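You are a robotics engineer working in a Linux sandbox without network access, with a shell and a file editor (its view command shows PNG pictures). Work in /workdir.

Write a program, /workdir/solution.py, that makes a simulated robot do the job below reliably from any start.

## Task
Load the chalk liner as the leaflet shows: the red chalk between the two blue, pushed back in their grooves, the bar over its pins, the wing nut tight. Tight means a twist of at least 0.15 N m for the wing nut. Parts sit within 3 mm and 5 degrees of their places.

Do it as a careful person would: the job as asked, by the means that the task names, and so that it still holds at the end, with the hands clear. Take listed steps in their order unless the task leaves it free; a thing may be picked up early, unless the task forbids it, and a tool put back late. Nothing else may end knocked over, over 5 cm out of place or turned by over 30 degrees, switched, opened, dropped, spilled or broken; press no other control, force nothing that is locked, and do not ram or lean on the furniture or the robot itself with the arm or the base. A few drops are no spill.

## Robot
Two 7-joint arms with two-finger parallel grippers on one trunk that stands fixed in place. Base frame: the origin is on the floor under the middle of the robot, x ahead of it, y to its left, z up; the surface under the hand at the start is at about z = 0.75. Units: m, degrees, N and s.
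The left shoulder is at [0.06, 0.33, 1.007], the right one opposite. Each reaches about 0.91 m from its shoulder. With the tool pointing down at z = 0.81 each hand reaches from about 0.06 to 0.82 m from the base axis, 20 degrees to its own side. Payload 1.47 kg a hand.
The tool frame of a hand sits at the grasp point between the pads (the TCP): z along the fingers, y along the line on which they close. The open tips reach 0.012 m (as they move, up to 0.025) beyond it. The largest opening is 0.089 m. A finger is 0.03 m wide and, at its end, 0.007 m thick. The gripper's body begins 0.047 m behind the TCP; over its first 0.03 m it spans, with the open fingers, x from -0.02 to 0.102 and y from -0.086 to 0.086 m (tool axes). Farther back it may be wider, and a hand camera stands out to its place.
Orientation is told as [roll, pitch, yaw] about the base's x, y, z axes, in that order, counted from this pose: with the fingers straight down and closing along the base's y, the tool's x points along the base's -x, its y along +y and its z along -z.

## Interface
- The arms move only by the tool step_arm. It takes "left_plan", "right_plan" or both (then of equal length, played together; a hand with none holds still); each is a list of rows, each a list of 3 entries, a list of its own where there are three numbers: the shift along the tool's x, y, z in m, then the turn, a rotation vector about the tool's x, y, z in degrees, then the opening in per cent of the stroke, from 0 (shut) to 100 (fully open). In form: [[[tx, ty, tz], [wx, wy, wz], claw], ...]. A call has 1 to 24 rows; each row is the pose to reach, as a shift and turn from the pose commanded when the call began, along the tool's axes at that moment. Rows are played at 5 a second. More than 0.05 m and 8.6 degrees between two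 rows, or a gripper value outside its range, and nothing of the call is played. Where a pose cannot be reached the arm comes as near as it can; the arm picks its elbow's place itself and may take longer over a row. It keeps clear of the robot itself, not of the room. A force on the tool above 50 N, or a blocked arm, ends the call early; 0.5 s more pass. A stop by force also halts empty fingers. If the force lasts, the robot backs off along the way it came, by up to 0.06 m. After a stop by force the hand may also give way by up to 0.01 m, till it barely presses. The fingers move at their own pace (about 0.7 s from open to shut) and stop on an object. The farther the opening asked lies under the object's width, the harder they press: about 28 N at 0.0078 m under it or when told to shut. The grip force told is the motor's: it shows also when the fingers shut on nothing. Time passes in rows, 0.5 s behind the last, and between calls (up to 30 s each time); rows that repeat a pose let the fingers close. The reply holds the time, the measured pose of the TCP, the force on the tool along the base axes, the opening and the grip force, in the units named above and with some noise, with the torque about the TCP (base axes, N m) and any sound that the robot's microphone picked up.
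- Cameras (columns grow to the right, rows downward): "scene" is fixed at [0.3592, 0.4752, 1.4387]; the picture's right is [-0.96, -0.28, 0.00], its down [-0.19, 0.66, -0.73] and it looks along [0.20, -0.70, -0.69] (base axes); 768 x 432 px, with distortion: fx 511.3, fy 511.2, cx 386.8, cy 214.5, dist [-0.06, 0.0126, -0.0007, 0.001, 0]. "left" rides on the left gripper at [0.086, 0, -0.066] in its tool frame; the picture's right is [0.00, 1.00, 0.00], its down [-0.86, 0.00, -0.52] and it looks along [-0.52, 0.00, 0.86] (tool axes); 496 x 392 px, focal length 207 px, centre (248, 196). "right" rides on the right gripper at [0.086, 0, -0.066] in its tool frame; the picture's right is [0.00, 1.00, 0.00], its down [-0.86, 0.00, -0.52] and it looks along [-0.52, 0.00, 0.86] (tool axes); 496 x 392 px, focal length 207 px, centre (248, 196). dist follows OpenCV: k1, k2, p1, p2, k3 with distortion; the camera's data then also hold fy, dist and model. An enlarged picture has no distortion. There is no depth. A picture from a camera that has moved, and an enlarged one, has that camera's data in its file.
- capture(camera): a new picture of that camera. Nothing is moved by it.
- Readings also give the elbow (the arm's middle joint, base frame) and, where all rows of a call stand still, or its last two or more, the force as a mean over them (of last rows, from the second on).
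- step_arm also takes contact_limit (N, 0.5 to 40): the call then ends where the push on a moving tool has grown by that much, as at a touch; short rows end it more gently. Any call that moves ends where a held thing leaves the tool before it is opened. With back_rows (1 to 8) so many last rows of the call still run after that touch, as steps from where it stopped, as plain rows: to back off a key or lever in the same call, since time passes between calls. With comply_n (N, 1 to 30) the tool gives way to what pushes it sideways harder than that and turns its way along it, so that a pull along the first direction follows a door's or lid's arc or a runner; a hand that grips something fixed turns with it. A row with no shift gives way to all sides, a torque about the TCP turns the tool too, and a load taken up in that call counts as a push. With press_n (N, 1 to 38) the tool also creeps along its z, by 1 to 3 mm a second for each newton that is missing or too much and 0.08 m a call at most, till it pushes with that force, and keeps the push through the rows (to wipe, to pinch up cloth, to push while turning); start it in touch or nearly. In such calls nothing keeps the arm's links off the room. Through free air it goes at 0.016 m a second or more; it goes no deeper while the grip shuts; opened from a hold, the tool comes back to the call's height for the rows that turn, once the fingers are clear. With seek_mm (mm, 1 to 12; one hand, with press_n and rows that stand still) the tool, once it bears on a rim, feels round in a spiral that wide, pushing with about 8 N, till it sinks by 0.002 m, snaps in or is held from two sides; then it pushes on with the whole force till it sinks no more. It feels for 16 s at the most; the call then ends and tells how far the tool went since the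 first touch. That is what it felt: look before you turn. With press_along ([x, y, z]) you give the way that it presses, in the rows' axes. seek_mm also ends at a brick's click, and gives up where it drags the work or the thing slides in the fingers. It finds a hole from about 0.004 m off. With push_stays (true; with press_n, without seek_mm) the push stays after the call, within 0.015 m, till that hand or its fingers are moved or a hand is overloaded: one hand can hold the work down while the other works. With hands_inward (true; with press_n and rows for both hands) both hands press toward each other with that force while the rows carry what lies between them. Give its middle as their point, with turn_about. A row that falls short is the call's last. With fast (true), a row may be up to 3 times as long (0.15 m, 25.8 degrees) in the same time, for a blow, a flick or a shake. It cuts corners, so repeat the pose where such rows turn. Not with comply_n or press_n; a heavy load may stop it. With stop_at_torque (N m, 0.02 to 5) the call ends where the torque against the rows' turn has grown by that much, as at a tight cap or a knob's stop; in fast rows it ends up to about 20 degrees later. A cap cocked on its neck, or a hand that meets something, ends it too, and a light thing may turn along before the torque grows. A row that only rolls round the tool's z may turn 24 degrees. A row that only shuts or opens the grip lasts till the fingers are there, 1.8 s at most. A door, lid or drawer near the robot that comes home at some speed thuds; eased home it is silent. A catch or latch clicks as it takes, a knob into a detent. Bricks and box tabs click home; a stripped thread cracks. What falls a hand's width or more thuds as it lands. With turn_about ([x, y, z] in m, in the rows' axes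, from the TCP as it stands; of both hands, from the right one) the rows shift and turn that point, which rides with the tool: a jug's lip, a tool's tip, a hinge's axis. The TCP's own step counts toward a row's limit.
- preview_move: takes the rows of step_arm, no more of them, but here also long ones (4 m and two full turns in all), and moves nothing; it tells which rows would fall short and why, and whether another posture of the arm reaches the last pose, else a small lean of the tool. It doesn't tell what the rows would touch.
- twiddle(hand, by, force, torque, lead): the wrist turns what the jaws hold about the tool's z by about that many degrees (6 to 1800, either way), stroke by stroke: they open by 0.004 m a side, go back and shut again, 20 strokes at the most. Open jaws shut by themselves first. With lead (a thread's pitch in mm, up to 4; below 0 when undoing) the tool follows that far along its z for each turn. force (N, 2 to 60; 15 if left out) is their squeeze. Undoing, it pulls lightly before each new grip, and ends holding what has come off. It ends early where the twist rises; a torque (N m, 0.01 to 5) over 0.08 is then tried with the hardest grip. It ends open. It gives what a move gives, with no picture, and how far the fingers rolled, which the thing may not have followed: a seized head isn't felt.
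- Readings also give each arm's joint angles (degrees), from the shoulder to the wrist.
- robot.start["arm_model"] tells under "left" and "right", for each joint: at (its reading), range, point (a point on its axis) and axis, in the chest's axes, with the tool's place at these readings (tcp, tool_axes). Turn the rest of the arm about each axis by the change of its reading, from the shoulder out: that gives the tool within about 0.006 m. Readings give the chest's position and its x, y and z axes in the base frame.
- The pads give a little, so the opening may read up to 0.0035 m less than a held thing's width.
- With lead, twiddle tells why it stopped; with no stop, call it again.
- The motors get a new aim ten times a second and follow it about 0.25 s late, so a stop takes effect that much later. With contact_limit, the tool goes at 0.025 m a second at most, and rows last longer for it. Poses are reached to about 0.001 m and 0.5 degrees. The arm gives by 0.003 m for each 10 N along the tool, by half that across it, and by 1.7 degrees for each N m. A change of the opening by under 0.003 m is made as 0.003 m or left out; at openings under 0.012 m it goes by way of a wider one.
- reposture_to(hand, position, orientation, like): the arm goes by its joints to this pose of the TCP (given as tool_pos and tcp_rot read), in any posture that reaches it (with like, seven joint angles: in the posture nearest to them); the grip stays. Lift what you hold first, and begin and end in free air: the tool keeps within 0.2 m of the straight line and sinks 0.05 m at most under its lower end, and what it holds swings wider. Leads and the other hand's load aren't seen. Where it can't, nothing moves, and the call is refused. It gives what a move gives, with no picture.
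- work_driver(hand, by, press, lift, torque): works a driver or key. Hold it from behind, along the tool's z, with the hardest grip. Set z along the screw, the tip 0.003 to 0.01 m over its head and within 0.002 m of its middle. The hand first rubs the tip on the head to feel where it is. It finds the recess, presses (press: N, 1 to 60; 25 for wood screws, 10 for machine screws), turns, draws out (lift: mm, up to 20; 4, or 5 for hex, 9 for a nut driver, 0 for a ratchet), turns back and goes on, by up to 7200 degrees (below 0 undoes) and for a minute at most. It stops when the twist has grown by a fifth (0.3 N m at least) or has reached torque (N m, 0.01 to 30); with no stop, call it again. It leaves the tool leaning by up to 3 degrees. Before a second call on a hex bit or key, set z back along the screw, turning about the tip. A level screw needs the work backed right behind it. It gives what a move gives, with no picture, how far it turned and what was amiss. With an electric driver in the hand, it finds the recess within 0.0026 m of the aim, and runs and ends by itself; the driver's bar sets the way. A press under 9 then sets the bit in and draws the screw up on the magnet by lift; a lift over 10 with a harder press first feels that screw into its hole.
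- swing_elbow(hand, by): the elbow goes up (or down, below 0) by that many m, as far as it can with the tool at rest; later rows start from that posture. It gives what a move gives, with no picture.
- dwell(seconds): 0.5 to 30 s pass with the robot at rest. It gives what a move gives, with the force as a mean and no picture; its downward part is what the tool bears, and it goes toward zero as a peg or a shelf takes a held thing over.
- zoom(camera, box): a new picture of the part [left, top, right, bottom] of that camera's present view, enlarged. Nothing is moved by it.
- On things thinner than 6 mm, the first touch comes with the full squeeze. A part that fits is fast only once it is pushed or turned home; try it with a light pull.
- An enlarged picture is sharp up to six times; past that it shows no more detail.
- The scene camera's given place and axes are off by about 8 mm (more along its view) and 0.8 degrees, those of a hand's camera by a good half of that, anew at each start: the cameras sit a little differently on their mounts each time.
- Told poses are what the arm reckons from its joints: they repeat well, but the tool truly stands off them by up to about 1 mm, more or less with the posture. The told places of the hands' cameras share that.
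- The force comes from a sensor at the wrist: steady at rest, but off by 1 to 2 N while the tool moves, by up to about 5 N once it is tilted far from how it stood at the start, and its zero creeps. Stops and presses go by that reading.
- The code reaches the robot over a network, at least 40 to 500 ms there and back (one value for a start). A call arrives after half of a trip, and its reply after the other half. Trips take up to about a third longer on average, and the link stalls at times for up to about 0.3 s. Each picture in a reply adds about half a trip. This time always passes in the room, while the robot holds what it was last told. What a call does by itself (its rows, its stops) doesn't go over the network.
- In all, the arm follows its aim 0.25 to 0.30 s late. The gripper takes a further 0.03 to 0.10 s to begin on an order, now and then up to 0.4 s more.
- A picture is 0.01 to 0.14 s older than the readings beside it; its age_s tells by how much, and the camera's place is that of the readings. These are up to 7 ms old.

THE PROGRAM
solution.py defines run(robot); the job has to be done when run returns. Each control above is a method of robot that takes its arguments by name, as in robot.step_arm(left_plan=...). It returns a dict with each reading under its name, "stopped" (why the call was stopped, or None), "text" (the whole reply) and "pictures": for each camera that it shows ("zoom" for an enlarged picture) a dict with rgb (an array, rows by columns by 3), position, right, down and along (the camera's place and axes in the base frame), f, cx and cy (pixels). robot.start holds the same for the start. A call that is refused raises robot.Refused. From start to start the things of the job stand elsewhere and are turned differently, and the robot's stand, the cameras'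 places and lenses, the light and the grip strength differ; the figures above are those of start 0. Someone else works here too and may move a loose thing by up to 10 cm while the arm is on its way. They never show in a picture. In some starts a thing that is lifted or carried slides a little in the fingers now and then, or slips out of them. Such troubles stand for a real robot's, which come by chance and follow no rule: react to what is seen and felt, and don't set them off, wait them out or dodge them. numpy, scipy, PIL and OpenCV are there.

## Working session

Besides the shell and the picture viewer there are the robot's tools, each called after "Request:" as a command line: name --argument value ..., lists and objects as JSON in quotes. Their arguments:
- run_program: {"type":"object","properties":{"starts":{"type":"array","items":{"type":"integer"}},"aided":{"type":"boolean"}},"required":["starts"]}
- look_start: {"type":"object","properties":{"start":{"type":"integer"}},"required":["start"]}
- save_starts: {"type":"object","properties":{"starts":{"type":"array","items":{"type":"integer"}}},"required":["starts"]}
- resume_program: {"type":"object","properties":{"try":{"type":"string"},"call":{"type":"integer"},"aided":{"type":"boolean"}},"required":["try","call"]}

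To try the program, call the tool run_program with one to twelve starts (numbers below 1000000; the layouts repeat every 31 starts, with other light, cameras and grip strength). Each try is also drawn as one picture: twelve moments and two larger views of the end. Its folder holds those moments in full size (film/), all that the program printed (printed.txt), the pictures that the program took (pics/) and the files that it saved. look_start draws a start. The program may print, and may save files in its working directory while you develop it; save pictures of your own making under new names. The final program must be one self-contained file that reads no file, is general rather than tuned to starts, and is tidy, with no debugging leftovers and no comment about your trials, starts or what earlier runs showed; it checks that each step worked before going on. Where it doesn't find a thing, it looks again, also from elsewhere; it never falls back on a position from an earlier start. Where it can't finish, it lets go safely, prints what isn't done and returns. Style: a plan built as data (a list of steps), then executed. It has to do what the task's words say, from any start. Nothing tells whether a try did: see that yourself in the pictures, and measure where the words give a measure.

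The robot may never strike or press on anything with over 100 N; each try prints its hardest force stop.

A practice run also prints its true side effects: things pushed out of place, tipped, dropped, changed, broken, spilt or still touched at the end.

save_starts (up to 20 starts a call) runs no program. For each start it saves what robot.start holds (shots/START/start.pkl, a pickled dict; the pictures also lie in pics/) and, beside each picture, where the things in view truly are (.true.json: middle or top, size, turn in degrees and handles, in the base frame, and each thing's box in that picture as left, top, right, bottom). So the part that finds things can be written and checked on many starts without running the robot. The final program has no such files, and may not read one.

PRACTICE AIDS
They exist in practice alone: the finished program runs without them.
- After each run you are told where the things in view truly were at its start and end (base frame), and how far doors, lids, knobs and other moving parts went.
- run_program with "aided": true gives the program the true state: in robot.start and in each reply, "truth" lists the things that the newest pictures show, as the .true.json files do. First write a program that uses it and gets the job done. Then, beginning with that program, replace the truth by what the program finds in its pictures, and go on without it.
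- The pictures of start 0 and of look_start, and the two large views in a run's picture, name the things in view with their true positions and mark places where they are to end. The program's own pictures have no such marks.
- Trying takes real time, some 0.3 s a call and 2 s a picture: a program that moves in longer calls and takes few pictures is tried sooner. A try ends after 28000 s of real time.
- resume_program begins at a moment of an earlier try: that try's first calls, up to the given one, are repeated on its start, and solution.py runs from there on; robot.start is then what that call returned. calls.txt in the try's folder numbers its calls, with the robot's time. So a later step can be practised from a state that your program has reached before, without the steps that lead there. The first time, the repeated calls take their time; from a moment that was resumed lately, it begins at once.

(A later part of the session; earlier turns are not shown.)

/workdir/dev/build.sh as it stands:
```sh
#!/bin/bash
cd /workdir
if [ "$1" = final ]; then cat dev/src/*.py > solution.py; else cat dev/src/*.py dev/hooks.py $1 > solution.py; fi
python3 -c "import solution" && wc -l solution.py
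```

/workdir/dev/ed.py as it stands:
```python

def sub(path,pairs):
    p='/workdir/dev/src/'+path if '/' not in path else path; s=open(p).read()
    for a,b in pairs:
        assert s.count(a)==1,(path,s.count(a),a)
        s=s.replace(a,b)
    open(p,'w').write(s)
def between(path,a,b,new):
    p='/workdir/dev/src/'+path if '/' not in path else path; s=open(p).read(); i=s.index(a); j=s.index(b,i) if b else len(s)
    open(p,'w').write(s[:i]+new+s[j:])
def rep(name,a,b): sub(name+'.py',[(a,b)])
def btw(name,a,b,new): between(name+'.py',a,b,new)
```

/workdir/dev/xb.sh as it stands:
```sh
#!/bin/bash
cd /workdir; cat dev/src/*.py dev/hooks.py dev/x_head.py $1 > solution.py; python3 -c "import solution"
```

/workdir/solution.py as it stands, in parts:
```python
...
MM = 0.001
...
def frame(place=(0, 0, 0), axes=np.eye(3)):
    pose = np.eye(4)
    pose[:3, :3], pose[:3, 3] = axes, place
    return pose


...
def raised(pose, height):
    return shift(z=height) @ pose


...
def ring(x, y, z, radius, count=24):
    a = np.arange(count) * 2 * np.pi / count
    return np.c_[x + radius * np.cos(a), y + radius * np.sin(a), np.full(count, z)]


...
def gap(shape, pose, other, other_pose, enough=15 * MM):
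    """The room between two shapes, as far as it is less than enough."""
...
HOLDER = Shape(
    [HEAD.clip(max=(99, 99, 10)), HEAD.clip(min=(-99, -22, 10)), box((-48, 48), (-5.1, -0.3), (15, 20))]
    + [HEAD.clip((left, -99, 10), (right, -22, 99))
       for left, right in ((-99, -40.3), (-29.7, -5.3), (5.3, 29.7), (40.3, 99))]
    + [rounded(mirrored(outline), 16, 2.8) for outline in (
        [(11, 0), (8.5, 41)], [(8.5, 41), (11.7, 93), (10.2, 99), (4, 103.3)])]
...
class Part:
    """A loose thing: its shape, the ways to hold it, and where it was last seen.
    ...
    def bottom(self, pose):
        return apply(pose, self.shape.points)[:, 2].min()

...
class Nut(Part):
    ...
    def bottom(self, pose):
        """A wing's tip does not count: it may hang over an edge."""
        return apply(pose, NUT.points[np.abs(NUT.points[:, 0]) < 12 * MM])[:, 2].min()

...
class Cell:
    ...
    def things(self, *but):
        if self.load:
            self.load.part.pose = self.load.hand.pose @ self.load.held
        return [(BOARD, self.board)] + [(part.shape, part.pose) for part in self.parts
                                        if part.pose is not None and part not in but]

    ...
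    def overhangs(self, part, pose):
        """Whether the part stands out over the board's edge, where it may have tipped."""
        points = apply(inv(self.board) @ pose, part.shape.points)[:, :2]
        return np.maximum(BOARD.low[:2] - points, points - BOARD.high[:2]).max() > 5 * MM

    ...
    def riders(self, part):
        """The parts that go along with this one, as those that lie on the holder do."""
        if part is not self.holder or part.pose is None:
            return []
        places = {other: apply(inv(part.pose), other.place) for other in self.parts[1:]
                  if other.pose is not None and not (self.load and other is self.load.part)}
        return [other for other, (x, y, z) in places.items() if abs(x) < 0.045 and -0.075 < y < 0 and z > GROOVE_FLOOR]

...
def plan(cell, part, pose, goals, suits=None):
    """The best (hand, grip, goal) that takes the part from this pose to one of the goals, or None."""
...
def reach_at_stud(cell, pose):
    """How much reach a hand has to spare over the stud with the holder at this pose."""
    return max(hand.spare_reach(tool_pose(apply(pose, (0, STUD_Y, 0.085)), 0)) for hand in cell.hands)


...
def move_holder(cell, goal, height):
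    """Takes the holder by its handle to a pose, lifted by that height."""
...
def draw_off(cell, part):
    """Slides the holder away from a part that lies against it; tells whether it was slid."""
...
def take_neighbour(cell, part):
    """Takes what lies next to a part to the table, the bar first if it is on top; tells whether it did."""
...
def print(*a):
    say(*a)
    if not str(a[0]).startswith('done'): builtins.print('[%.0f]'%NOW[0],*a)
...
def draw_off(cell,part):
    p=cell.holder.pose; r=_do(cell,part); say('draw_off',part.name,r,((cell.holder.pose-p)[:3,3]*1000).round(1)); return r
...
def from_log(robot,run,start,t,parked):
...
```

```bash
cd /workdir; cat > /tmp/e.py <<'EOF'
import sys; sys.path.insert(0,'dev')
from ed import *
btw('f_handle','def draw_off(','def take_neighbour(','''def draw_off(cell, part):
    """Slides the holder away from a part that lies against it; tells whether it was slid."""
    def room(way):
        return gap(HOLDER, frame(way) @ holder.pose, part.shape, part.pose, 40 * MM)

    holder = cell.holder
    before = room(np.zeros(3))
    if Part.bottom(part, part.pose) > holder.pose[2, 3] + 6 * MM or before > 20 * MM:
        return False
    others = cell.things(holder, part, *cell.riders(holder))
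    ways = [way for length in (35, 25, 16) for way in ring(0, 0, 0, length * MM)
            if room(way) > before + 10 * MM and room(way / 3) > before + MM]
    for way in sorted(ways, key=lambda way: -room(way) - 3 * room(way / 3)):
        goal = frame(way) @ holder.pose
        if (not cell.overhangs(holder, goal) and reach_at_stud(cell, goal) > -15 * MM
                and all(gap(HOLDER, raised(goal, 3 * MM), *other) > MM for other in others)
                and plan(cell, holder, holder.pose, [goal])):
            move_holder(cell, goal, 0)
            return True
    return False


''')
EOF
python3 /tmp/e.py; dev/xb.sh dev/x17.py; cat > /tmp/t.py <<'EOF'
import sys,os; sys.path.insert(0,'/workdir'); os.chdir('/tmp')
import solution as S, time
class R: start={}
S.move_holder=lambda cell,goal,h: print('   slide',((goal-cell.holder.pose)[:3,3]*1000).round())
for run,t in (('064_start46',1371),('064_start46',1430),('062_start46',452),('062_start46',1660)):
    cell=S.from_log(R(),run,15,t,['right']); t0=time.time(); print(run,t,S.draw_off(cell,cell.nut),round(time.time()-t0,1))
EOF
python3 /tmp/t.py; cp -r dev/src /tmp/src_065; dev/build.sh final; awk 'length>120' solution.py; python3 -m pyflakes solution.py 2>&1 | head; grep -n -i "trial\|start [0-9]\|debug\|earlier run\|pickle\|open(" solution.py; md5sum solution.py
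```

```text
   slide [25.  0.  0.]
064_start46 1371 True 1.5
064_start46 1430 False 1.3
   slide [ 30. -18.   0.]
062_start46 452 True 0.3
   slide [ 30. -18.   0.]
062_start46 1660 True 0.4
2126 solution.py
python3.13: No module named pyflakes
656:        trials = np.r_[np.zeros((1, 6)), random.uniform(-spread, spread, (500, 6))]
657:        merit = agreement(some, trials @ effect[::1 + len(effect) // 300].T, 1.5 * width).max(axis=2).sum(axis=1)
658:        results = [settle(edges, effect, trial, total, width) for trial in trials[np.argsort(-merit)[:4]]]
6849fc1a9dbe1f60e7f4c5d0c1b1f2d2  solution.py
```

Request:
run_program --starts '[54,55,56,57,58,59,60,61,62,63]'

```text
start 54: the program ran to its end; ended at 1093 s after 719 calls; force stops 0; side effects: none; picture: runs/065_start54/film.png
truly, at the start (base frame, m): blue chalk middle [0.676, -0.235, 0.775], turned -90.0 degrees; red chalk middle [0.631, -0.235, 0.775], turned -90.0 degrees; blue chalk middle [0.721, -0.235, 0.775], turned -90.0 degrees; clamp bar middle [0.67, 0.17, 0.774], turned 180.0 degrees; wing nut middle [0.765, 0.17, 0.771], turned -90.0 degrees; liner holder middle [0.675, -0.008, 0.781], turned 180.0 degrees
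truly, at the end (base frame, m): blue chalk middle [0.642, -0.084, 0.778], turned 85.0 degrees; red chalk middle [0.677, -0.087, 0.778], turned 84.0 degrees; blue chalk middle [0.712, -0.09, 0.778], turned -95.0 degrees; clamp bar middle [0.68, -0.047, 0.787], turned 175.0 degrees; wing nut middle [0.681, -0.038, 0.8], turned 111.0 degrees; index card middle [0.76, 0.37, 0.751], turned -87.0 degrees
truly, parts that move: cleaning drawer slides from 0 (shut) to 270 (open) mm: 0 at the start, 0 to 0 on the way, 0 at the end; stationery drawer slides from 0 (shut) to 270 (open) mm: 0 at the start, 0 to 0 on the way, 0 at the end; white-clipped folder cover turns from 0 (shut) to 182 (open) degrees: -0 at the start, -0 to -0 on the way, -0 at the end; manila folder cover turns from 0 (shut) to 182 (open) degrees: -0 at the start, -0 to -0 on the way, -0 at the end; navy folder cover turns from 0 (shut) to 182 (open) degrees: -0 at the start, -0 to -0 on the way, -0 at the end
done: the board found
done: the left hand calibrated
done: the right hand calibrated
done: the holder found and clear
  setback: the right hand was stopped: stopped in row 9 (right hand): the held thing left the tool; the commanded pose is now the measured one
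done: the holder found and clear
  setback: the right hand was stopped: stopped in row 10 (right hand): the held thing left the tool; the commanded pose is now the measured one
done: the holder found and clear
  setback: the blue chalk does not come up
done: the holder found and clear
done: a blue chalk back in the far groove
done: the red chalk back in the middle groove
done: a blue chalk back in the near groove
  setback: the left hand was stopped: stopped in row 1 (left hand): the held thing left the tool; the commanded pose is now the measured one
done: the holder found and clear
done: a blue chalk back in the far groove
done: the red chalk back in the middle groove
done: a blue chalk back in the near groove
  setback: the left hand was stopped: stopped in row 7 (left hand): the held thing left the tool; the commanded pose is now the measured one
  setback: the bar is no longer where it was
  setback: the bar has left the fingers
done: the holder found and clear
done: a blue chalk back in the far groove
done: the red chalk back in the middle groove
done: a blue chalk back in the near groove
done: the bar over its pins
done: the chalks still right back
  setback: the wing nut sits oddly in the fingers
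done: the holder found and clear
done: a blue chalk back in the far groove
done: the red chalk back in the middle groove
done: a blue chalk back in the near groove
done: the bar over its pins
done: the chalks still right back
done: the wing nut on its thread
done: the chalks not shaken out
done: the wing nut run down
done: the chalks right back before they are clamped
done: the wing nut tight
done: every part seen in its place
done: the hands clear

start 55: the program ran to its end; ended at 558 s after 441 calls; force stops 0; side effects: none; picture: runs/065_start55/film.png
truly, at the start (base frame, m): blue chalk middle [0.676, -0.285, 0.775], turned -90.0 degrees; red chalk middle [0.631, -0.285, 0.775], turned -90.0 degrees; blue chalk middle [0.721, -0.285, 0.775], turned -90.0 degrees; clamp bar middle [0.67, 0.12, 0.774], turned 180.0 degrees; wing nut middle [0.765, 0.12, 0.771], turned -90.0 degrees; liner holder middle [0.675, -0.058, 0.781], turned 180.0 degrees; liner parts board middle [0.695, -0.08, 0.764], turned -90.0 degrees
truly, at the end (base frame, m): blue chalk middle [0.645, -0.125, 0.778], turned 82.0 degrees; red chalk middle [0.679, -0.131, 0.778], turned 82.0 degrees; blue chalk middle [0.714, -0.136, 0.778], turned 81.0 degrees; clamp bar middle [0.685, -0.091, 0.787], turned 171.0 degrees; wing nut middle [0.687, -0.081, 0.8], turned 106.0 degrees; index card middle [0.76, 0.32, 0.751], turned -87.0 degrees
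truly, parts that move: stationery drawer slides from 0 (shut) to 270 (open) mm: 0 at the start, 0 to 0 on the way, 0 at the end; white-clipped folder cover turns from 0 (shut) to 182 (open) degrees: -0 at the start, -0 to -0 on the way, -0 at the end; manila folder cover turns from 0 (shut) to 182 (open) degrees: -0 at the start, -0 to -0 on the way, -0 at the end; navy folder cover turns from 0 (shut) to 182 (open) degrees: -0 at the start, -0 to -0 on the way, -0 at the end
done: the board found
done: the left hand calibrated
done: the right hand calibrated
done: the holder found and clear
done: a blue chalk back in the far groove
done: the red chalk back in the middle groove
done: a blue chalk back in the near groove
done: the bar over its pins
done: the chalks still right back
done: the wing nut on its thread
done: the chalks not shaken out
done: the wing nut run down
done: the chalks right back before they are clamped
done: the wing nut tight
done: every part seen in its place
done: the hands clear

start 56: the program ran to its end; ended at 545 s after 455 calls; force stops 0; side effects: none; picture: runs/065_start56/film.png
truly, at the start (base frame, m): blue chalk middle [0.576, -0.135, 0.775], turned -90.0 degrees; red chalk middle [0.531, -0.135, 0.775], turned -90.0 degrees; blue chalk middle [0.621, -0.135, 0.775], turned -90.0 degrees; clamp bar middle [0.57, 0.27, 0.774], turned 180.0 degrees; wing nut middle [0.665, 0.27, 0.771], turned -90.0 degrees; liner holder middle [0.575, 0.092, 0.781], turned 180.0 degrees; liner parts board middle [0.595, 0.07, 0.764], turned -90.0 degrees; stationery drawer middle [0.364, 0.15, 0.637], slid to 0.0 (shut 0.0, open 0.27)
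truly, at the end (base frame, m): blue chalk middle [0.56, 0.006, 0.778], turned 100.0 degrees; red chalk middle [0.594, 0.011, 0.778], turned 99.0 degrees; blue chalk middle [0.629, 0.017, 0.778], turned 99.0 degrees; clamp bar middle [0.588, 0.05, 0.787], turned -171.0 degrees; wing nut middle [0.586, 0.06, 0.8], turned 51.0 degrees; index card middle [0.66, 0.47, 0.751], turned -87.0 degrees; navy folder cover middle [0.727, -0.448, 0.754], turned to -0.0 degrees (shut 0.0, open 182.0); manila folder cover middle [0.726, -0.42, 0.759], turned to -0.0 degrees (shut 0.0, open 182.0); rubber stamp middle [0.76, 0.48, 0.789], turned -85.0 degrees; white-clipped folder cover middle [0.739, -0.408, 0.766], turned to -0.0 degrees (shut 0.0, open 182.0); navy folder middle [0.732, -0.435, 0.752], turned -97.0 degrees; white-clipped folder middle [0.745, -0.395, 0.763], turned -98.0 degrees
truly, parts that move: stationery drawer slides from 0 (shut) to 270 (open) mm: 0 at the start, 0 to 0 on the way, 0 at the end; navy folder cover turns from 0 (shut) to 182 (open) degrees: -0 at the start, -0 to -0 on the way, -0 at the end; manila folder cover turns from 0 (shut) to 182 (open) degrees: -0 at the start, -0 to -0 on the way, -0 at the end; white-clipped folder cover turns from 0 (shut) to 182 (open) degrees: -0 at the start, -0 to -0 on the way, -0 at the end
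done: the board found
done: the left hand calibrated
done: the right hand calibrated
done: the holder found and clear
done: a blue chalk back in the far groove
done: the red chalk back in the middle groove
done: a blue chalk back in the near groove
  setback: the left hand was stopped: stopped in row 2 (left hand): the held thing left the tool; the commanded pose is now the measured one
done: the holder found and clear
done: a blue chalk back in the far groove
done: the red chalk back in the middle groove
done: a blue chalk back in the near groove
done: the bar over its pins
done: the chalks still right back
done: the wing nut on its thread
done: the chalks not shaken out
done: the wing nut run down
done: the chalks right back before they are clamped
done: the wing nut tight
done: every part seen in its place
done: the hands clear

start 57: the program ran to its end; ended at 709 s after 458 calls; force stops 0; side effects: none; picture: runs/065_start57/film.png
truly, at the start (base frame, m): blue chalk middle [0.676, -0.235, 0.775], turned -90.0 degrees; red chalk middle [0.631, -0.235, 0.775], turned -90.0 degrees; blue chalk middle [0.721, -0.235, 0.775], turned -90.0 degrees; clamp bar middle [0.67, 0.17, 0.774], turned 180.0 degrees; wing nut middle [0.765, 0.17, 0.771], turned -90.0 degrees; stationery drawer middle [0.464, 0.05, 0.637], slid to 0.0 (shut 0.0, open 0.27); liner holder middle [0.675, -0.008, 0.781], turned 180.0 degrees; liner parts board middle [0.695, -0.03, 0.764], turned -90.0 degrees
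truly, at the end (base frame, m): blue chalk middle [0.654, -0.086, 0.778], turned 99.0 degrees; red chalk middle [0.688, -0.081, 0.778], turned 98.0 degrees; blue chalk middle [0.723, -0.076, 0.778], turned -82.0 degrees; clamp bar middle [0.683, -0.042, 0.787], turned -172.0 degrees; wing nut middle [0.681, -0.032, 0.8], turned 133.0 degrees; index card middle [0.76, 0.37, 0.751], turned -87.0 degrees; cleaning drawer middle [0.463, -0.75, 0.637], slid to 0.0 (shut 0.0, open 0.27)
truly, parts that move: stationery drawer slides from 0 (shut) to 270 (open) mm: 0 at the start, 0 to 0 on the way, 0 at the end; cleaning drawer slides from 0 (shut) to 270 (open) mm: 0 at the start, 0 to 0 on the way, 0 at the end; white-clipped folder cover turns from 0 (shut) to 182 (open) degrees: -0 at the start, -0 to -0 on the way, -0 at the end; manila folder cover turns from 0 (shut) to 182 (open) degrees: -0 at the start, -0 to -0 on the way, -0 at the end; navy folder cover turns from 0 (shut) to 182 (open) degrees: -0 at the start, -0 to -0 on the way, -0 at the end
done: the board found
done: the left hand calibrated
done: the right hand calibrated
done: the holder found and clear
done: a blue chalk back in the far groove
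done: the red chalk back in the middle groove
done: a blue chalk back in the near groove
done: the bar over its pins
done: the chalks still right back
done: the wing nut on its thread
done: the chalks not shaken out
done: the wing nut run down
done: the chalks right back before they are clamped
done: the wing nut tight
done: every part seen in its place
done: the hands clear

start 58: the program ran to its end; ended at 638 s after 451 calls; force stops 0; side effects: none; picture: runs/065_start58/film.png
truly, at the start (base frame, m): blue chalk middle [0.576, -0.235, 0.775], turned -90.0 degrees; red chalk middle [0.531, -0.235, 0.775], turned -90.0 degrees; blue chalk middle [0.621, -0.235, 0.775], turned -90.0 degrees; clamp bar middle [0.57, 0.17, 0.774], turned 180.0 degrees; wing nut middle [0.658, 0.177, 0.768], turned -70.0 degrees; liner holder middle [0.575, -0.008, 0.781], turned 180.0 degrees; liner parts board middle [0.595, -0.03, 0.764], turned -90.0 degrees; stationery drawer middle [0.364, 0.05, 0.637], slid to 0.0 (shut 0.0, open 0.27); index card middle [0.66, 0.37, 0.751], turned -87.0 degrees; liner leaflet middle [0.817, -0.034, 0.883], turned -90.0 degrees
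truly, at the end (base frame, m): blue chalk middle [0.541, -0.094, 0.778], turned 93.0 degrees; red chalk middle [0.575, -0.092, 0.778], turned 93.0 degrees; blue chalk middle [0.61, -0.09, 0.778], turned 93.0 degrees; clamp bar middle [0.574, -0.052, 0.787], turned -177.0 degrees; wing nut middle [0.573, -0.043, 0.8], turned 41.0 degrees; manila folder cover middle [0.726, -0.52, 0.759], turned to -0.0 degrees (shut 0.0, open 182.0); white-clipped folder cover middle [0.739, -0.508, 0.766], turned to -0.0 degrees (shut 0.0, open 182.0); navy folder cover middle [0.727, -0.548, 0.754], turned to -0.0 degrees (shut 0.0, open 182.0); navy folder middle [0.732, -0.535, 0.752], turned -97.0 degrees; white-clipped folder middle [0.745, -0.495, 0.763], turned -98.0 degrees
truly, parts that move: stationery drawer slides from 0 (shut) to 270 (open) mm: 0 at the start, 0 to 0 on the way, 0 at the end; manila folder cover turns from 0 (shut) to 182 (open) degrees: -0 at the start, -0 to -0 on the way, -0 at the end; white-clipped folder cover turns from 0 (shut) to 182 (open) degrees: -0 at the start, -0 to -0 on the way, -0 at the end; navy folder cover turns from 0 (shut) to 182 (open) degrees: -0 at the start, -0 to -0 on the way, -0 at the end
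done: the board found
done: the left hand calibrated
done: the right hand calibrated
done: the holder found and clear
done: a blue chalk back in the far groove
done: the red chalk back in the middle groove
done: a blue chalk back in the near groove
done: the bar over its pins
done: the chalks still right back
done: the wing nut on its thread
done: the chalks not shaken out
done: the wing nut run down
done: the chalks right back before they are clamped
done: the wing nut tight
done: every part seen in its place
done: the hands clear

start 59: the program ran to its end; ended at 770 s after 533 calls; force stops 0; side effects: none; picture: runs/065_start59/film.png
truly, at the start (base frame, m): blue chalk middle [0.676, -0.335, 0.775], turned -90.0 degrees; red chalk middle [0.631, -0.335, 0.775], turned -90.0 degrees; blue chalk middle [0.721, -0.335, 0.775], turned -90.0 degrees; clamp bar middle [0.67, 0.07, 0.774], turned -180.0 degrees; wing nut middle [0.759, 0.08, 0.768], turned -36.0 degrees; liner holder middle [0.675, -0.108, 0.781], turned -180.0 degrees
truly, at the end (base frame, m): blue chalk middle [0.658, -0.202, 0.778], turned 106.0 degrees; red chalk middle [0.692, -0.193, 0.778], turned 106.0 degrees; blue chalk middle [0.726, -0.184, 0.778], turned 105.0 degrees; clamp bar middle [0.682, -0.155, 0.787], turned -165.0 degrees; wing nut middle [0.679, -0.146, 0.8], turned 119.0 degrees
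truly, parts that move: stationery drawer slides from 0 (shut) to 270 (open) mm: 0 at the start, 0 to 0 on the way, 0 at the end; white-clipped folder cover turns from 0 (shut) to 182 (open) degrees: -0 at the start, -0 to -0 on the way, -0 at the end; navy folder cover turns from 0 (shut) to 182 (open) degrees: -0 at the start, -0 to -0 on the way, -0 at the end
done: the board found
done: the left hand calibrated
done: the right hand calibrated
done: the holder found and clear
done: a blue chalk back in the far groove
done: the red chalk back in the middle groove
done: a blue chalk back in the near groove
done: the bar over its pins
done: the chalks still right back
done: the wing nut on its thread
done: the chalks not shaken out
done: the wing nut run down
done: the chalks right back before they are clamped
  setback: the holder is no longer where it was
done: the holder found and clear
done: a blue chalk back in the far groove
done: the red chalk back in the middle groove
done: a blue chalk back in the near groove
done: the bar over its pins
done: the chalks still right back
done: the wing nut on its thread
done: the chalks not shaken out
done: the wing nut run down
done: the chalks right back before they are clamped
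done: the wing nut tight
done: every part seen in its place
done: the hands clear

start 60: the program ran to its end; ended at 663 s after 475 calls; force stops 0; side effects: none; picture: runs/065_start60/film.png
truly, at the start (base frame, m): blue chalk middle [0.626, -0.285, 0.775], turned -90.0 degrees; red chalk middle [0.581, -0.285, 0.775], turned -90.0 degrees; blue chalk middle [0.671, -0.285, 0.775], turned -90.0 degrees; clamp bar middle [0.62, 0.12, 0.774], turned 180.0 degrees; wing nut middle [0.715, 0.12, 0.771], turned -90.0 degrees; liner holder middle [0.625, -0.058, 0.781], turned 180.0 degrees; liner parts board middle [0.645, -0.08, 0.764], turned -90.0 degrees
truly, at the end (base frame, m): blue chalk middle [0.597, -0.126, 0.778], turned 91.0 degrees; red chalk middle [0.632, -0.126, 0.778], turned 90.0 degrees; blue chalk middle [0.666, -0.126, 0.778], turned 90.0 degrees; clamp bar middle [0.631, -0.086, 0.787], turned -180.0 degrees; wing nut middle [0.632, -0.077, 0.8], turned -66.0 degrees; index card middle [0.71, 0.32, 0.751], turned -87.0 degrees; manila folder cover middle [0.776, -0.571, 0.759], turned to -0.0 degrees (shut 0.0, open 182.0); white-clipped folder cover middle [0.789, -0.558, 0.766], turned to -0.0 degrees (shut 0.0, open 182.0); navy folder cover middle [0.777, -0.598, 0.754], turned to -0.0 degrees (shut 0.0, open 182.0); navy folder middle [0.782, -0.585, 0.752], turned -97.0 degrees; white-clipped folder middle [0.795, -0.545, 0.763], turned -98.0 degrees
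truly, parts that move: manila folder cover turns from 0 (shut) to 182 (open) degrees: -0 at the start, -0 to -0 on the way, -0 at the end; white-clipped folder cover turns from 0 (shut) to 182 (open) degrees: -0 at the start, -0 to -0 on the way, -0 at the end; navy folder cover turns from 0 (shut) to 182 (open) degrees: -0 at the start, -0 to -0 on the way, -0 at the end; stationery drawer slides from 0 (shut) to 270 (open) mm: 0 at the start, 0 to 0 on the way, 0 at the end
done: the board found
done: the left hand calibrated
done: the right hand calibrated
done: the holder found and clear
done: a blue chalk back in the far groove
done: the red chalk back in the middle groove
done: a blue chalk back in the near groove
done: the bar over its pins
done: the chalks still right back
  setback: the wing nut is no longer where it was
done: the holder found and clear
done: a blue chalk back in the far groove
done: the red chalk back in the middle groove
done: a blue chalk back in the near groove
done: the bar over its pins
done: the chalks still right back
done: the wing nut on its thread
done: the chalks not shaken out
done: the wing nut run down
done: the chalks right back before they are clamped
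done: the wing nut tight
done: every part seen in its place
done: the hands clear

start 61: the program ran to its end; ended at 893 s after 554 calls; force stops 0; side effects: none; picture: runs/065_start61/film.png
truly, at the start (base frame, m): blue chalk middle [0.626, -0.135, 0.775], turned -90.0 degrees; red chalk middle [0.581, -0.135, 0.775], turned -90.0 degrees; blue chalk middle [0.671, -0.135, 0.775], turned -90.0 degrees; clamp bar middle [0.62, 0.27, 0.774], turned 180.0 degrees; wing nut middle [0.715, 0.27, 0.771], turned -90.0 degrees; liner holder middle [0.625, 0.092, 0.781], turned 180.0 degrees; liner parts board middle [0.645, 0.07, 0.764], turned -90.0 degrees; stationery drawer middle [0.414, 0.15, 0.637], slid to 0.0 (shut 0.0, open 0.27); index card middle [0.71, 0.47, 0.751], turned -87.0 degrees
truly, at the end (base frame, m): blue chalk middle [0.594, 0.006, 0.778], turned 89.0 degrees; red chalk middle [0.629, 0.005, 0.778], turned 88.0 degrees; blue chalk middle [0.664, 0.003, 0.778], turned 88.0 degrees; clamp bar middle [0.63, 0.044, 0.787], turned 178.0 degrees; wing nut middle [0.63, 0.054, 0.8], turned 41.0 degrees; index card middle [0.71, 0.47, 0.751], turned -87.0 degrees; navy folder cover middle [0.777, -0.448, 0.754], turned to -0.0 degrees (shut 0.0, open 182.0); manila folder cover middle [0.776, -0.421, 0.759], turned to -0.0 degrees (shut 0.0, open 182.0); white-clipped folder cover middle [0.789, -0.408, 0.766], turned to -0.0 degrees (shut 0.0, open 182.0); navy folder middle [0.782, -0.435, 0.752], turned -97.0 degrees; rubber stamp middle [0.81, 0.48, 0.789], turned -85.0 degrees; white-clipped folder middle [0.795, -0.395, 0.763], turned -98.0 degrees
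truly, parts that move: stationery drawer slides from 0 (shut) to 270 (open) mm: 0 at the start, 0 to 0 on the way, 0 at the end; cleaning drawer slides from 0 (shut) to 270 (open) mm: 0 at the start, 0 to 0 on the way, 0 at the end; navy folder cover turns from 0 (shut) to 182 (open) degrees: -0 at the start, -0 to -0 on the way, -0 at the end; manila folder cover turns from 0 (shut) to 182 (open) degrees: -0 at the start, -0 to -0 on the way, -0 at the end; white-clipped folder cover turns from 0 (shut) to 182 (open) degrees: -0 at the start, -0 to -0 on the way, -0 at the end
done: the board found
done: the left hand calibrated
done: the right hand calibrated
done: the holder found and clear
done: a blue chalk back in the far groove
done: the red chalk back in the middle groove
done: a blue chalk back in the near groove
done: the bar over its pins
done: the chalks still right back
  setback: the left hand was stopped: stopped in row 8 (left hand): the held thing left the tool; the commanded pose is now the measured one
done: the holder found and clear
done: a blue chalk back in the far groove
done: the red chalk back in the middle groove
done: a blue chalk back in the near groove
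done: the bar over its pins
done: the chalks still right back
done: the wing nut on its thread
done: the chalks not shaken out
done: the wing nut run down
done: the chalks right back before they are clamped
done: the wing nut tight
done: every part seen in its place
done: the hands clear

start 62: the program ran to its end; ended at 261 s after 146 calls; force stops 0; side effects: none; picture: runs/065_start62/film.png
truly, at the start (base frame, m): blue chalk middle [0.576, -0.285, 0.775], turned -90.0 degrees; red chalk middle [0.531, -0.285, 0.775], turned -90.0 degrees; blue chalk middle [0.621, -0.285, 0.775], turned -90.0 degrees; clamp bar middle [0.57, 0.12, 0.774], turned 180.0 degrees; wing nut middle [0.665, 0.12, 0.771], turned -90.0 degrees; liner holder middle [0.575, -0.058, 0.781], turned 180.0 degrees; liner parts board middle [0.595, -0.08, 0.764], turned -90.0 degrees; stationery drawer middle [0.364, 0.0, 0.637], slid to 0.0 (shut 0.0, open 0.27); liner leaflet middle [0.821, -0.067, 0.883], turned -90.0 degrees; index card middle [0.66, 0.32, 0.751], turned -87.0 degrees
truly, at the end (base frame, m): blue chalk middle [0.576, -0.285, 0.775], turned -90.0 degrees; red chalk middle [0.531, -0.285, 0.775], turned -90.0 degrees; blue chalk middle [0.621, -0.285, 0.775], turned -90.0 degrees; clamp bar middle [0.57, 0.12, 0.774], turned 180.0 degrees; wing nut middle [0.665, 0.12, 0.771], turned -90.0 degrees; index card middle [0.66, 0.32, 0.751], turned -87.0 degrees; manila folder cover middle [0.726, -0.57, 0.759], turned to -0.0 degrees (shut 0.0, open 182.0); white-clipped folder cover middle [0.739, -0.558, 0.766], turned to -0.0 degrees (shut 0.0, open 182.0); white-clipped folder middle [0.745, -0.545, 0.763], turned -98.0 degrees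; navy folder cover middle [0.727, -0.598, 0.754], turned to -0.0 degrees (shut 0.0, open 182.0); navy folder middle [0.732, -0.585, 0.752], turned -97.0 degrees; rubber stamp middle [0.76, 0.33, 0.789], turned -85.0 degrees
truly, parts that move: stationery drawer slides from 0 (shut) to 270 (open) mm: 0 at the start, 0 to 0 on the way, 0 at the end; manila folder cover turns from 0 (shut) to 182 (open) degrees: -0 at the start, -0 to -0 on the way, -0 at the end; white-clipped folder cover turns from 0 (shut) to 182 (open) degrees: -0 at the start, -0 to -0 on the way, -0 at the end; navy folder cover turns from 0 (shut) to 182 (open) degrees: -0 at the start, -0 to -0 on the way, -0 at the end
done: the board found
done: the left hand calibrated
done: the right hand calibrated
done: the holder found and clear
  setback: the blue chalk has moved
done: the holder found and clear
  setback: there is no room beside the blue chalk
done: the holder found and clear
  setback: the blue chalk has moved
done: the holder found and clear
  setback: there is no room beside the blue chalk
done: the holder found and clear
  setback: the blue chalk has moved
done: the holder found and clear
  setback: there is no room beside the blue chalk
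done: the holder found and clear
  setback: the blue chalk has moved
done: the holder found and clear
  setback: the blue chalk has moved
done: the holder found and clear
  setback: the blue chalk has moved
NOT DONE: a blue chalk back in the far groove; the red chalk back in the middle groove; a blue chalk back in the near groove; the bar over its pins; the chalks still right back; the wing nut on its thread; the chalks not shaken out; the wing nut run down; the chalks right back before they are clamped; the wing nut tight; every part seen in its place; the hands clear

start 63: the program ran to its end; ended at 731 s after 576 calls; force stops 0; side effects: none; picture: runs/065_start63/film.png
truly, at the start (base frame, m): blue chalk middle [0.626, -0.235, 0.775], turned -90.0 degrees; red chalk middle [0.581, -0.235, 0.775], turned -90.0 degrees; blue chalk middle [0.671, -0.235, 0.775], turned -90.0 degrees; clamp bar middle [0.62, 0.17, 0.774], turned 180.0 degrees; wing nut middle [0.701, 0.171, 0.768], turned 28.0 degrees; liner holder middle [0.625, -0.008, 0.781], turned 180.0 degrees; liner parts board middle [0.645, -0.03, 0.764], turned -90.0 degrees; white-clipped folder middle [0.795, -0.495, 0.763], turned -98.0 degrees; white-clipped folder cover middle [0.789, -0.508, 0.766], turned to -0.0 degrees (shut 0.0, open 182.0); manila folder cover middle [0.776, -0.521, 0.759], turned to -0.0 degrees (shut 0.0, open 182.0)
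truly, at the end (base frame, m): blue chalk middle [0.604, -0.086, 0.778], turned -90.0 degrees; red chalk middle [0.638, -0.086, 0.778], turned 90.0 degrees; blue chalk middle [0.673, -0.086, 0.778], turned 90.0 degrees; clamp bar middle [0.638, -0.046, 0.787], turned 179.0 degrees; wing nut middle [0.638, -0.037, 0.8], turned -144.0 degrees; manila folder cover middle [0.776, -0.521, 0.759], turned to -0.0 degrees (shut 0.0, open 182.0); white-clipped folder cover middle [0.789, -0.508, 0.766], turned to -0.0 degrees (shut 0.0, open 182.0); navy folder cover middle [0.777, -0.548, 0.754], turned to -0.0 degrees (shut 0.0, open 182.0); navy folder middle [0.782, -0.535, 0.752], turned -97.0 degrees; white-clipped folder middle [0.795, -0.495, 0.763], turned -98.0 degrees; cleaning drawer middle [0.413, -0.75, 0.637], slid to 0.0 (shut 0.0, open 0.27)
truly, parts that move: white-clipped folder cover turns from 0 (shut) to 182 (open) degrees: -0 at the start, -0 to -0 on the way, -0 at the end; manila folder cover turns from 0 (shut) to 182 (open) degrees: -0 at the start, -0 to -0 on the way, -0 at the end; navy folder cover turns from 0 (shut) to 182 (open) degrees: -0 at the start, -0 to -0 on the way, -0 at the end; stationery drawer slides from 0 (shut) to 270 (open) mm: 0 at the start, 0 to 0 on the way, 0 at the end; cleaning drawer slides from 0 (shut) to 270 (open) mm: 0 at the start, 0 to 0 on the way, 0 at the end
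done: the board found
done: the left hand calibrated
done: the right hand calibrated
done: the holder found and clear
done: a blue chalk back in the far groove
done: the red chalk back in the middle groove
done: a blue chalk back in the near groove
done: the bar over its pins
done: the chalks still right back
  setback: the wing nut has rolled
done: the holder found and clear
done: a blue chalk back in the far groove
done: the red chalk back in the middle groove
done: a blue chalk back in the near groove
done: the bar over its pins
done: the chalks still right back
  setback: the wing nut is no longer where it was
done: the holder found and clear
done: a blue chalk back in the far groove
done: the red chalk back in the middle groove
done: a blue chalk back in the near groove
done: the bar over its pins
done: the chalks still right back
done: the wing nut on its thread
done: the chalks not shaken out
done: the wing nut run down
done: the chalks right back before they are clamped
done: the wing nut tight
done: every part seen in its place
done: the hands clear
```

```bash
cd /workdir; cp solution.py /tmp/solution_065.py; ls runs/065_start62/pics | head -60; grep -n zoom runs/065_start62/calls.txt | head -20
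```

```text
000_left.json
000_left.png
000_right.json
000_right.png
000_scene.json
000_scene.png
006_left.json
006_left.png
010_left.json
010_left.png
013_left.json
013_left.png
017_left.json
017_left.png
032_right.json
032_right.png
035_right.json
035_right.png
039_right.json
039_right.png
042_right.json
042_right.png
051_zoom.json
051_zoom.png
053_zoom.json
053_zoom.png
058_zoom.json
058_zoom.png
064_zoom.json
064_zoom.png
069_zoom.json
069_zoom.png
071_zoom.json
071_zoom.png
075_zoom.json
075_zoom.png
078_zoom.json
078_zoom.png
081_zoom.json
081_zoom.png
085_zoom.json
085_zoom.png
089_zoom.json
089_zoom.png
094_zoom.json
094_zoom.png
096_zoom.json
096_zoom.png
100_zoom.json
100_zoom.png
103_zoom.json
103_zoom.png
105_zoom.json
105_zoom.png
109_zoom.json
109_zoom.png
114_zoom.json
114_zoom.png
119_zoom.json
119_zoom.png
41:41 94.4 s zoom
43:43 96.8 s zoom
46:46 103.8 s zoom
51:51 109.6 s zoom
55:55 115.7 s zoom
57:57 118.0 s zoom
60:60 125.0 s zoom
63:63 129.0 s zoom
65:65 131.3 s zoom
68:68 138.3 s zoom
72:72 143.2 s zoom
76:76 148.6 s zoom
78:78 150.9 s zoom
81:81 157.2 s zoom
84:84 161.2 s zoom
86:86 163.6 s zoom
89:89 170.8 s zoom
94:94 176.5 s zoom
98:98 182.6 s zoom
100:100 185.7 s zoom
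```

View /workdir/runs/065_start62/film.png

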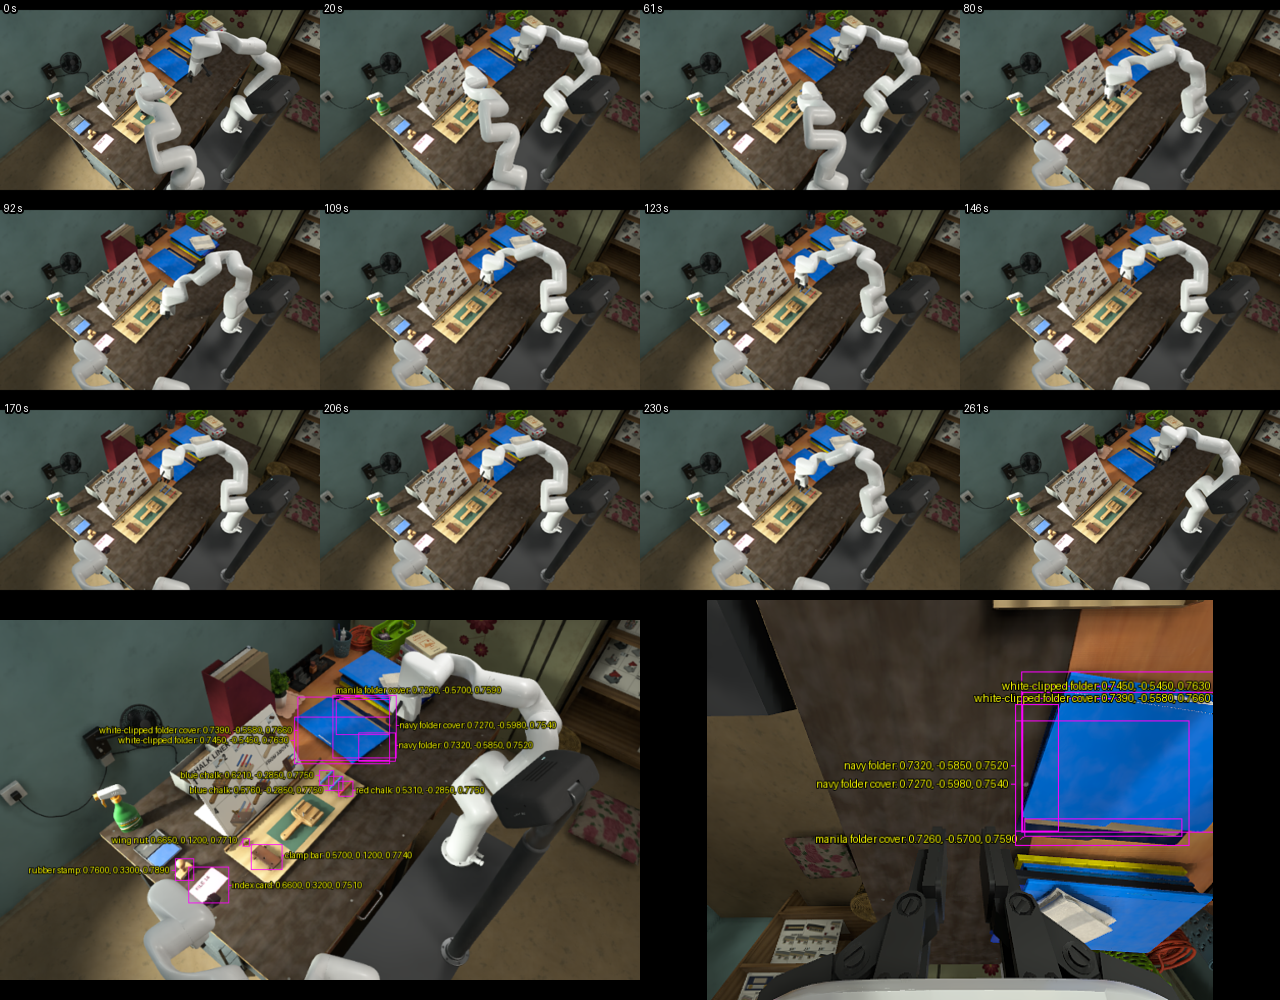

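```bash
cd /workdir; dev/build.sh; cat dev/src/c_view.py | sed -n 1,215p
```

```text
2245 solution.py


# -------------------------------------------------------------------------------- pictures

class View:
    """A picture with its camera; for a hand camera also the tool's pose and the fingers."""

    def __init__(self, picture, mount=None, opening=None, balance=1.0):
        self.rgb = (picture["rgb"] * balance).astype(np.float32)
        u, _, v = np.linalg.svd(np.c_[picture["right"], picture["down"], picture["along"]])
        self.told = frame(picture["position"], u @ v)
        self.pose = self.told if mount is None else self.told @ mount
        self.f, self.centre = picture["f"], np.array([picture["cx"], picture["cy"]]) - 0.5
        self.tool = self.told @ inv(CAMERA)
        self.fingers = [] if opening is None else [(fingers_at(opening), self.tool)]

    @property
    def eye(self):
        return self.pose[:3, 3]

    def project(self, points):
        seen = apply(inv(self.pose), points)
        return seen[..., :2] / seen[..., 2:].clip(min=1e-3) * self.f + self.centre

    def on_level(self, pixels, height):
        """Where the rays through these pixels meet a level plane."""
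        rays = np.c_[(np.atleast_2d(pixels) - self.centre) / self.f, np.ones(len(np.atleast_2d(pixels)))]
        rays = rays @ self.pose[:3, :3].T
        return self.eye + rays * ((height - self.eye[2]) / rays[:, 2:].clip(max=-1e-3))

    def inside(self, pixels, margin=1.0):
        return ((pixels >= margin) & (pixels <= np.array(self.rgb.shape[1::-1]) - 1 - margin)).all(axis=-1)

    def sees(self, points, others=()):
        """Which points are in the picture, and behind neither the fingers nor the other things."""
        seen = self.inside(self.project(points))
        for shape, pose in [*self.fingers, *others]:
            back = inv(pose)
            seen &= ~shape.hides(apply(back, self.eye), apply(back, points))
        return seen

    def detail(self, point):
        """Pixels to the metre at a point; none where it is not seen."""
        return self.sees(point[None])[0] * self.f / norm(point - self.eye)

    def sample(self, image, pixels):
        pixels = np.asarray(pixels, np.float32)
        return cv2.remap(image, pixels[..., 0], pixels[..., 1], cv2.INTER_LINEAR,
                         borderMode=cv2.BORDER_REPLICATE)

    def colours(self, points, others=()):
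        """The picture's colours at those of the points that it shows."""
        pixels = self.project(points[self.sees(points, others)])
        return self.sample(self.rgb, pixels[None])[0] if len(pixels) else np.zeros((0, 3))

    def from_above(self, image, corner, counts, pitch, height):
        """The image laid flat on a level plane (rows along x), and where it is known."""
        x, y = np.meshgrid(*(corner[k] + np.arange(counts[k]) * pitch for k in (0, 1)), indexing="ij")
        pixels = self.project(np.stack([x, y, np.full_like(x, height)], axis=-1))
        clear = np.ones(self.rgb.shape[:2], np.float32)
        for shape, pose in self.fingers:
            for corners in shape.corners:
                outline = self.project(apply(pose, corners)).clip(-5000, 5000).astype(np.int32)
                cv2.fillConvexPoly(clear, cv2.convexHull(outline), 0)
        return self.sample(image, pixels), self.inside(pixels) & (self.sample(clear, pixels) > 0.99)


def ramp(value, low, high):
    return np.clip((value - low) / (high - low), 0, 1).astype(np.float32)


def tint(rgb, one, other):
    """By how much one colour channel exceeds another, whatever the brightness."""
    return (rgb[..., one] - rgb[..., other]) / (rgb[..., one] + rgb[..., other] + 20)


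def green(rgb):
    return ramp(tint(rgb, 1, 0), 0.0, 0.06) * ramp(tint(rgb, 1, 2), -0.06, -0.02)


def red(rgb):
    """Red, or the pink that it turns where the picture is overexposed."""
    full = ramp(tint(rgb, 0, 1), 0.20, 0.30) * ramp(tint(rgb, 1, 2), 0.22, 0.14) * ramp(rgb[..., 0], 50, 80)
    pale = ramp(tint(rgb, 0, 1), 0.05, 0.11) * ramp(tint(rgb, 1, 2), 0.11, 0.07) * ramp(rgb[..., 0], 235, 248)
    return np.maximum(full, pale)


def blue(rgb):
    """The chalk's soft blue, or the sky blue that it turns where the picture is overexposed."""
    full = ramp(np.abs(tint(rgb, 2, 0) - 0.4), 0.28, 0.16) * ramp(tint(rgb, 2, 1), 0.04, 0.10)
    pale = ramp(tint(rgb, 1, 0), 0.035, 0.08) * ramp(rgb[..., 2], 205, 222)
    return np.maximum(full, pale)


def brass(rgb):
    return ramp(tint(rgb, 1, 2), 0.24, 0.33) * ramp(tint(rgb, 0, 1), 0.26, 0.20)


def brown(rgb):
    """The bar's brown, redder than the wood's, or the white of its glare; the table has it too."""
    redness, yellowness = tint(rgb, 0, 1), tint(rgb, 1, 2)
    return (ramp(np.abs(redness - 0.135), 0.165, 0.135) * ramp(redness - yellowness, -0.055, -0.02)
            * ramp(yellowness, -0.025, -0.005))


def colour_balance(views, board):
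    """Factors on red, green and blue that give the board's bare wood its usual tint."""
    bare = apply(board, box((-80, 80, 100), np.arange(-150, 151, 10), (0,)) * MM)
    rgb = np.vstack([view.colours(bare) for view in views]) + 1
    return np.array([1, 1, np.clip(np.median(rgb[:, 1] / rgb[:, 2]) / 1.41, 0.8, 1.25)])


# -------------------------------------------------------------------- fitting shapes' edges

Fit = namedtuple("Fit", "pose score count")
Edges = namedtuple("Edges", "points pixels normals slope scale offsets weights")
CONTRAST = np.array([[0.33, 0.33, 0.33], [1.0, -1.0, 0.0], [0.5, 0.5, -1.0]], np.float32).T
PEAKS = 4


def find_edges(view, shape, pose, reach, others=(), colour=None):
    """Looks across each of the shape's visible edge points for edges in the picture.

    Gives up to PEAKS offsets (m) with weights for each point, and slope: how far the point moves
    across its edge for a shift in space.  With colour, an outline has to have that colour inside.
    """
    index, outline = shape.edges_seen(apply(inv(pose), view.eye))
    points = apply(pose, shape.at[index])
    seen = view.sees(points, others)
    index, outline, points = index[seen], outline[seen], points[seen]
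    if not len(index):
        return None
    pixels = view.project(points)
    scale = norm(points - view.eye, axis=1) / view.f
    tangents = unit(view.project(points + 1e-4 * shape.along[index] @ pose[:3, :3].T) - pixels)
    normals = tangents[:, ::-1] * (1, -1)
    slope = np.stack([((view.project(points + 1e-5 * axis) - pixels) * normals).sum(axis=1)
                      for axis in np.eye(3)], axis=1) * scale[:, None] / 1e-5
    outward = (shape.one[index] + shape.other[index]) @ pose[:3, :3].T
    sign = np.where((slope * outward).sum(axis=1) < 0, -1.0, 1.0)[:, None]
    normals, slope = normals * sign, slope * sign

    span = int(np.clip(reach / np.median(scale), 2, 70)) + 4
    steps = np.arange(-span, span + 0.25, 0.5)
    lines = pixels[:, None] + normals[:, None] * steps[:, None]
    profile = np.mean([view.sample(view.rgb, lines + side * tangents[:, None]) for side in (-1, 0, 1)], axis=0)
    plain = profile * colour(profile)[..., None] if colour in (red, blue) else profile
    change = 2 * norm(gaussian_filter1d(plain, 1.8, axis=1, order=1) @ CONTRAST, axis=2)
    strength = change / (gaussian_filter1d(profile.mean(axis=2), 4, axis=1) + 20)
    strength = strength ** 2 / (strength ** 2 + 0.04 ** 2)
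    if colour is not None:
        within = gaussian_filter1d(colour(profile), 1.5, axis=1)
        drop = (np.roll(within, 5, axis=1) - np.roll(within, -5, axis=1)).clip(0, 1)
        strength *= np.where(outline[:, None], 0.3 + 0.7 * drop, 1.0)
    before, after = np.roll(change, 1, axis=1), np.roll(change, -1, axis=1)
    strength *= (change > before) & (change >= after) & (np.abs(steps) < span - 2) & view.inside(lines, 2)
    exact = steps + 0.25 * (before - after) / (before + after - 2 * change).clip(max=-1e-6)
    best = np.argsort(-strength * (1 - 0.3 * np.abs(steps) / span), axis=1)[:, :PEAKS]
    return Edges(points, pixels, normals, slope, scale,
                 np.take_along_axis(exact, best, 1) * scale[:, None], np.take_along_axis(strength, best, 1))


def agreement(edges, moved, width):
    """How well each peak matches its edge point after that has moved across by so much."""
    width = np.maximum(width, 0.8 * edges.scale)[:, None]
    return edges.weights * np.exp(-0.5 * ((moved[..., None] - edges.offsets) / width) ** 2)


def fit(views, shape, pose, slack, others=(), colour=None, axes=np.eye(3), pivot=None, rounds=4):
    """Moves a shape till its edges lie on those in the pictures.

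    slack holds how far off it may be: three shifts (mm) along and three turns about the axes.
    """
    slack = np.asarray(slack, float) * np.repeat([MM, np.pi / 180], 3)
    pivot = shape.middle if pivot is None else pivot
    random, total = np.random.default_rng(0), np.zeros(6)
    score, count = 0.0, 0
    for stage in range(rounds):
        centre, spread = apply(pose, pivot), 0.3 ** stage
        radius = norm(shape.at - pivot, axis=1).max()
        reach = spread * (norm(slack[:3]) + 0.7 * radius * slack[3:].max()) + 0.7 * MM
        found = [find_edges(view, shape, pose, reach, others, colour) for view in views]
        found = [edges for edges in found if edges]
        if not found:
            return Fit(pose, 0.0, 0)
        edges = Edges(*(np.concatenate(field) for field in zip(*found)))
        effect = np.c_[edges.slope @ axes, np.cross(edges.points - centre, edges.slope) @ axes] * slack
        width = max(0.12 * reach, 0.15 * MM)
        some = Edges(*(field[::1 + len(effect) // 300] for field in edges))
        trials = np.r_[np.zeros((1, 6)), random.uniform(-spread, spread, (500, 6))]
        merit = agreement(some, trials @ effect[::1 + len(effect) // 300].T, 1.5 * width).max(axis=2).sum(axis=1)
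        results = [settle(edges, effect, trial, total, width) for trial in trials[np.argsort(-merit)[:4]]]
        score, step = max(results, key=lambda result: result[0])
        total, count = total + step, len(effect)
        step = step * slack
        pose = frame(centre + axes @ step[:3], rot(np.degrees(axes @ step[3:]))) @ frame(-centre) @ pose
    return Fit(pose, score, count)


def best_of(fits):
    return max(fits, key=lambda one: one.score)


def settle(edges, effect, step, total, width):
    """Reweighted least squares from one guess; gives the mean agreement and the step."""
    for narrowing in (1.5, 1.2, 1, 1, 0.8, 0.7, 0.6, 0.6):
        match = agreement(edges, effect @ step, width * narrowing)
        best = match.argmax(axis=1)[:, None]
        weight = np.take_along_axis(match, best, 1) / np.maximum(width, edges.scale)[:, None] ** 2
        target = np.take_along_axis(edges.offsets, best, 1)[:, 0]
        step = np.linalg.solve(effect.T @ (effect * weight) + 4 * np.eye(6),
                               (effect * weight).T @ target - 4 * total)
    return float(agreement(edges, effect @ step, max(width, 0.25 * MM)).max(axis=1).mean()), step
```

Request:
run_program --starts '[62]' --aided true

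```text
start 62: the program ran to its end; ended at 647 s after 477 calls; force stops 0; side effects: none; picture: runs/066_start62/film.png
truly, at the start (base frame, m): blue chalk middle [0.576, -0.285, 0.775], turned -90.0 degrees; red chalk middle [0.531, -0.285, 0.775], turned -90.0 degrees; blue chalk middle [0.621, -0.285, 0.775], turned -90.0 degrees; clamp bar middle [0.57, 0.12, 0.774], turned 180.0 degrees; wing nut middle [0.665, 0.12, 0.771], turned -90.0 degrees; liner holder middle [0.575, -0.058, 0.781], turned 180.0 degrees; liner parts board middle [0.595, -0.08, 0.764], turned -90.0 degrees; stationery drawer middle [0.364, 0.0, 0.637], slid to 0.0 (shut 0.0, open 0.27); liner leaflet middle [0.821, -0.067, 0.883], turned -90.0 degrees; index card middle [0.66, 0.32, 0.751], turned -87.0 degrees
truly, at the end (base frame, m): blue chalk middle [0.555, -0.147, 0.778], turned 98.0 degrees; red chalk middle [0.59, -0.142, 0.778], turned 98.0 degrees; blue chalk middle [0.624, -0.137, 0.778], turned 97.0 degrees; clamp bar middle [0.584, -0.103, 0.787], turned -172.0 degrees; wing nut middle [0.583, -0.093, 0.8], turned 40.0 degrees; index card middle [0.66, 0.32, 0.751], turned -87.0 degrees; manila folder cover middle [0.726, -0.57, 0.759], turned to -0.0 degrees (shut 0.0, open 182.0); white-clipped folder cover middle [0.739, -0.558, 0.766], turned to -0.0 degrees (shut 0.0, open 182.0); white-clipped folder middle [0.745, -0.545, 0.763], turned -98.0 degrees; navy folder cover middle [0.727, -0.598, 0.754], turned to -0.0 degrees (shut 0.0, open 182.0); navy folder middle [0.732, -0.585, 0.752], turned -97.0 degrees; rubber stamp middle [0.76, 0.33, 0.789], turned -85.0 degrees
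truly, parts that move: stationery drawer slides from 0 (shut) to 270 (open) mm: 0 at the start, 0 to 0 on the way, 0 at the end; manila folder cover turns from 0 (shut) to 182 (open) degrees: -0 at the start, -0 to -0 on the way, -0 at the end; white-clipped folder cover turns from 0 (shut) to 182 (open) degrees: -0 at the start, -0 to -0 on the way, -0 at the end; navy folder cover turns from 0 (shut) to 182 (open) degrees: -0 at the start, -0 to -0 on the way, -0 at the end
[149]   setback: the red chalk has moved
[208]   setback: the blue chalk has moved
[325]   setback: the wing nut is no longer where it was
```

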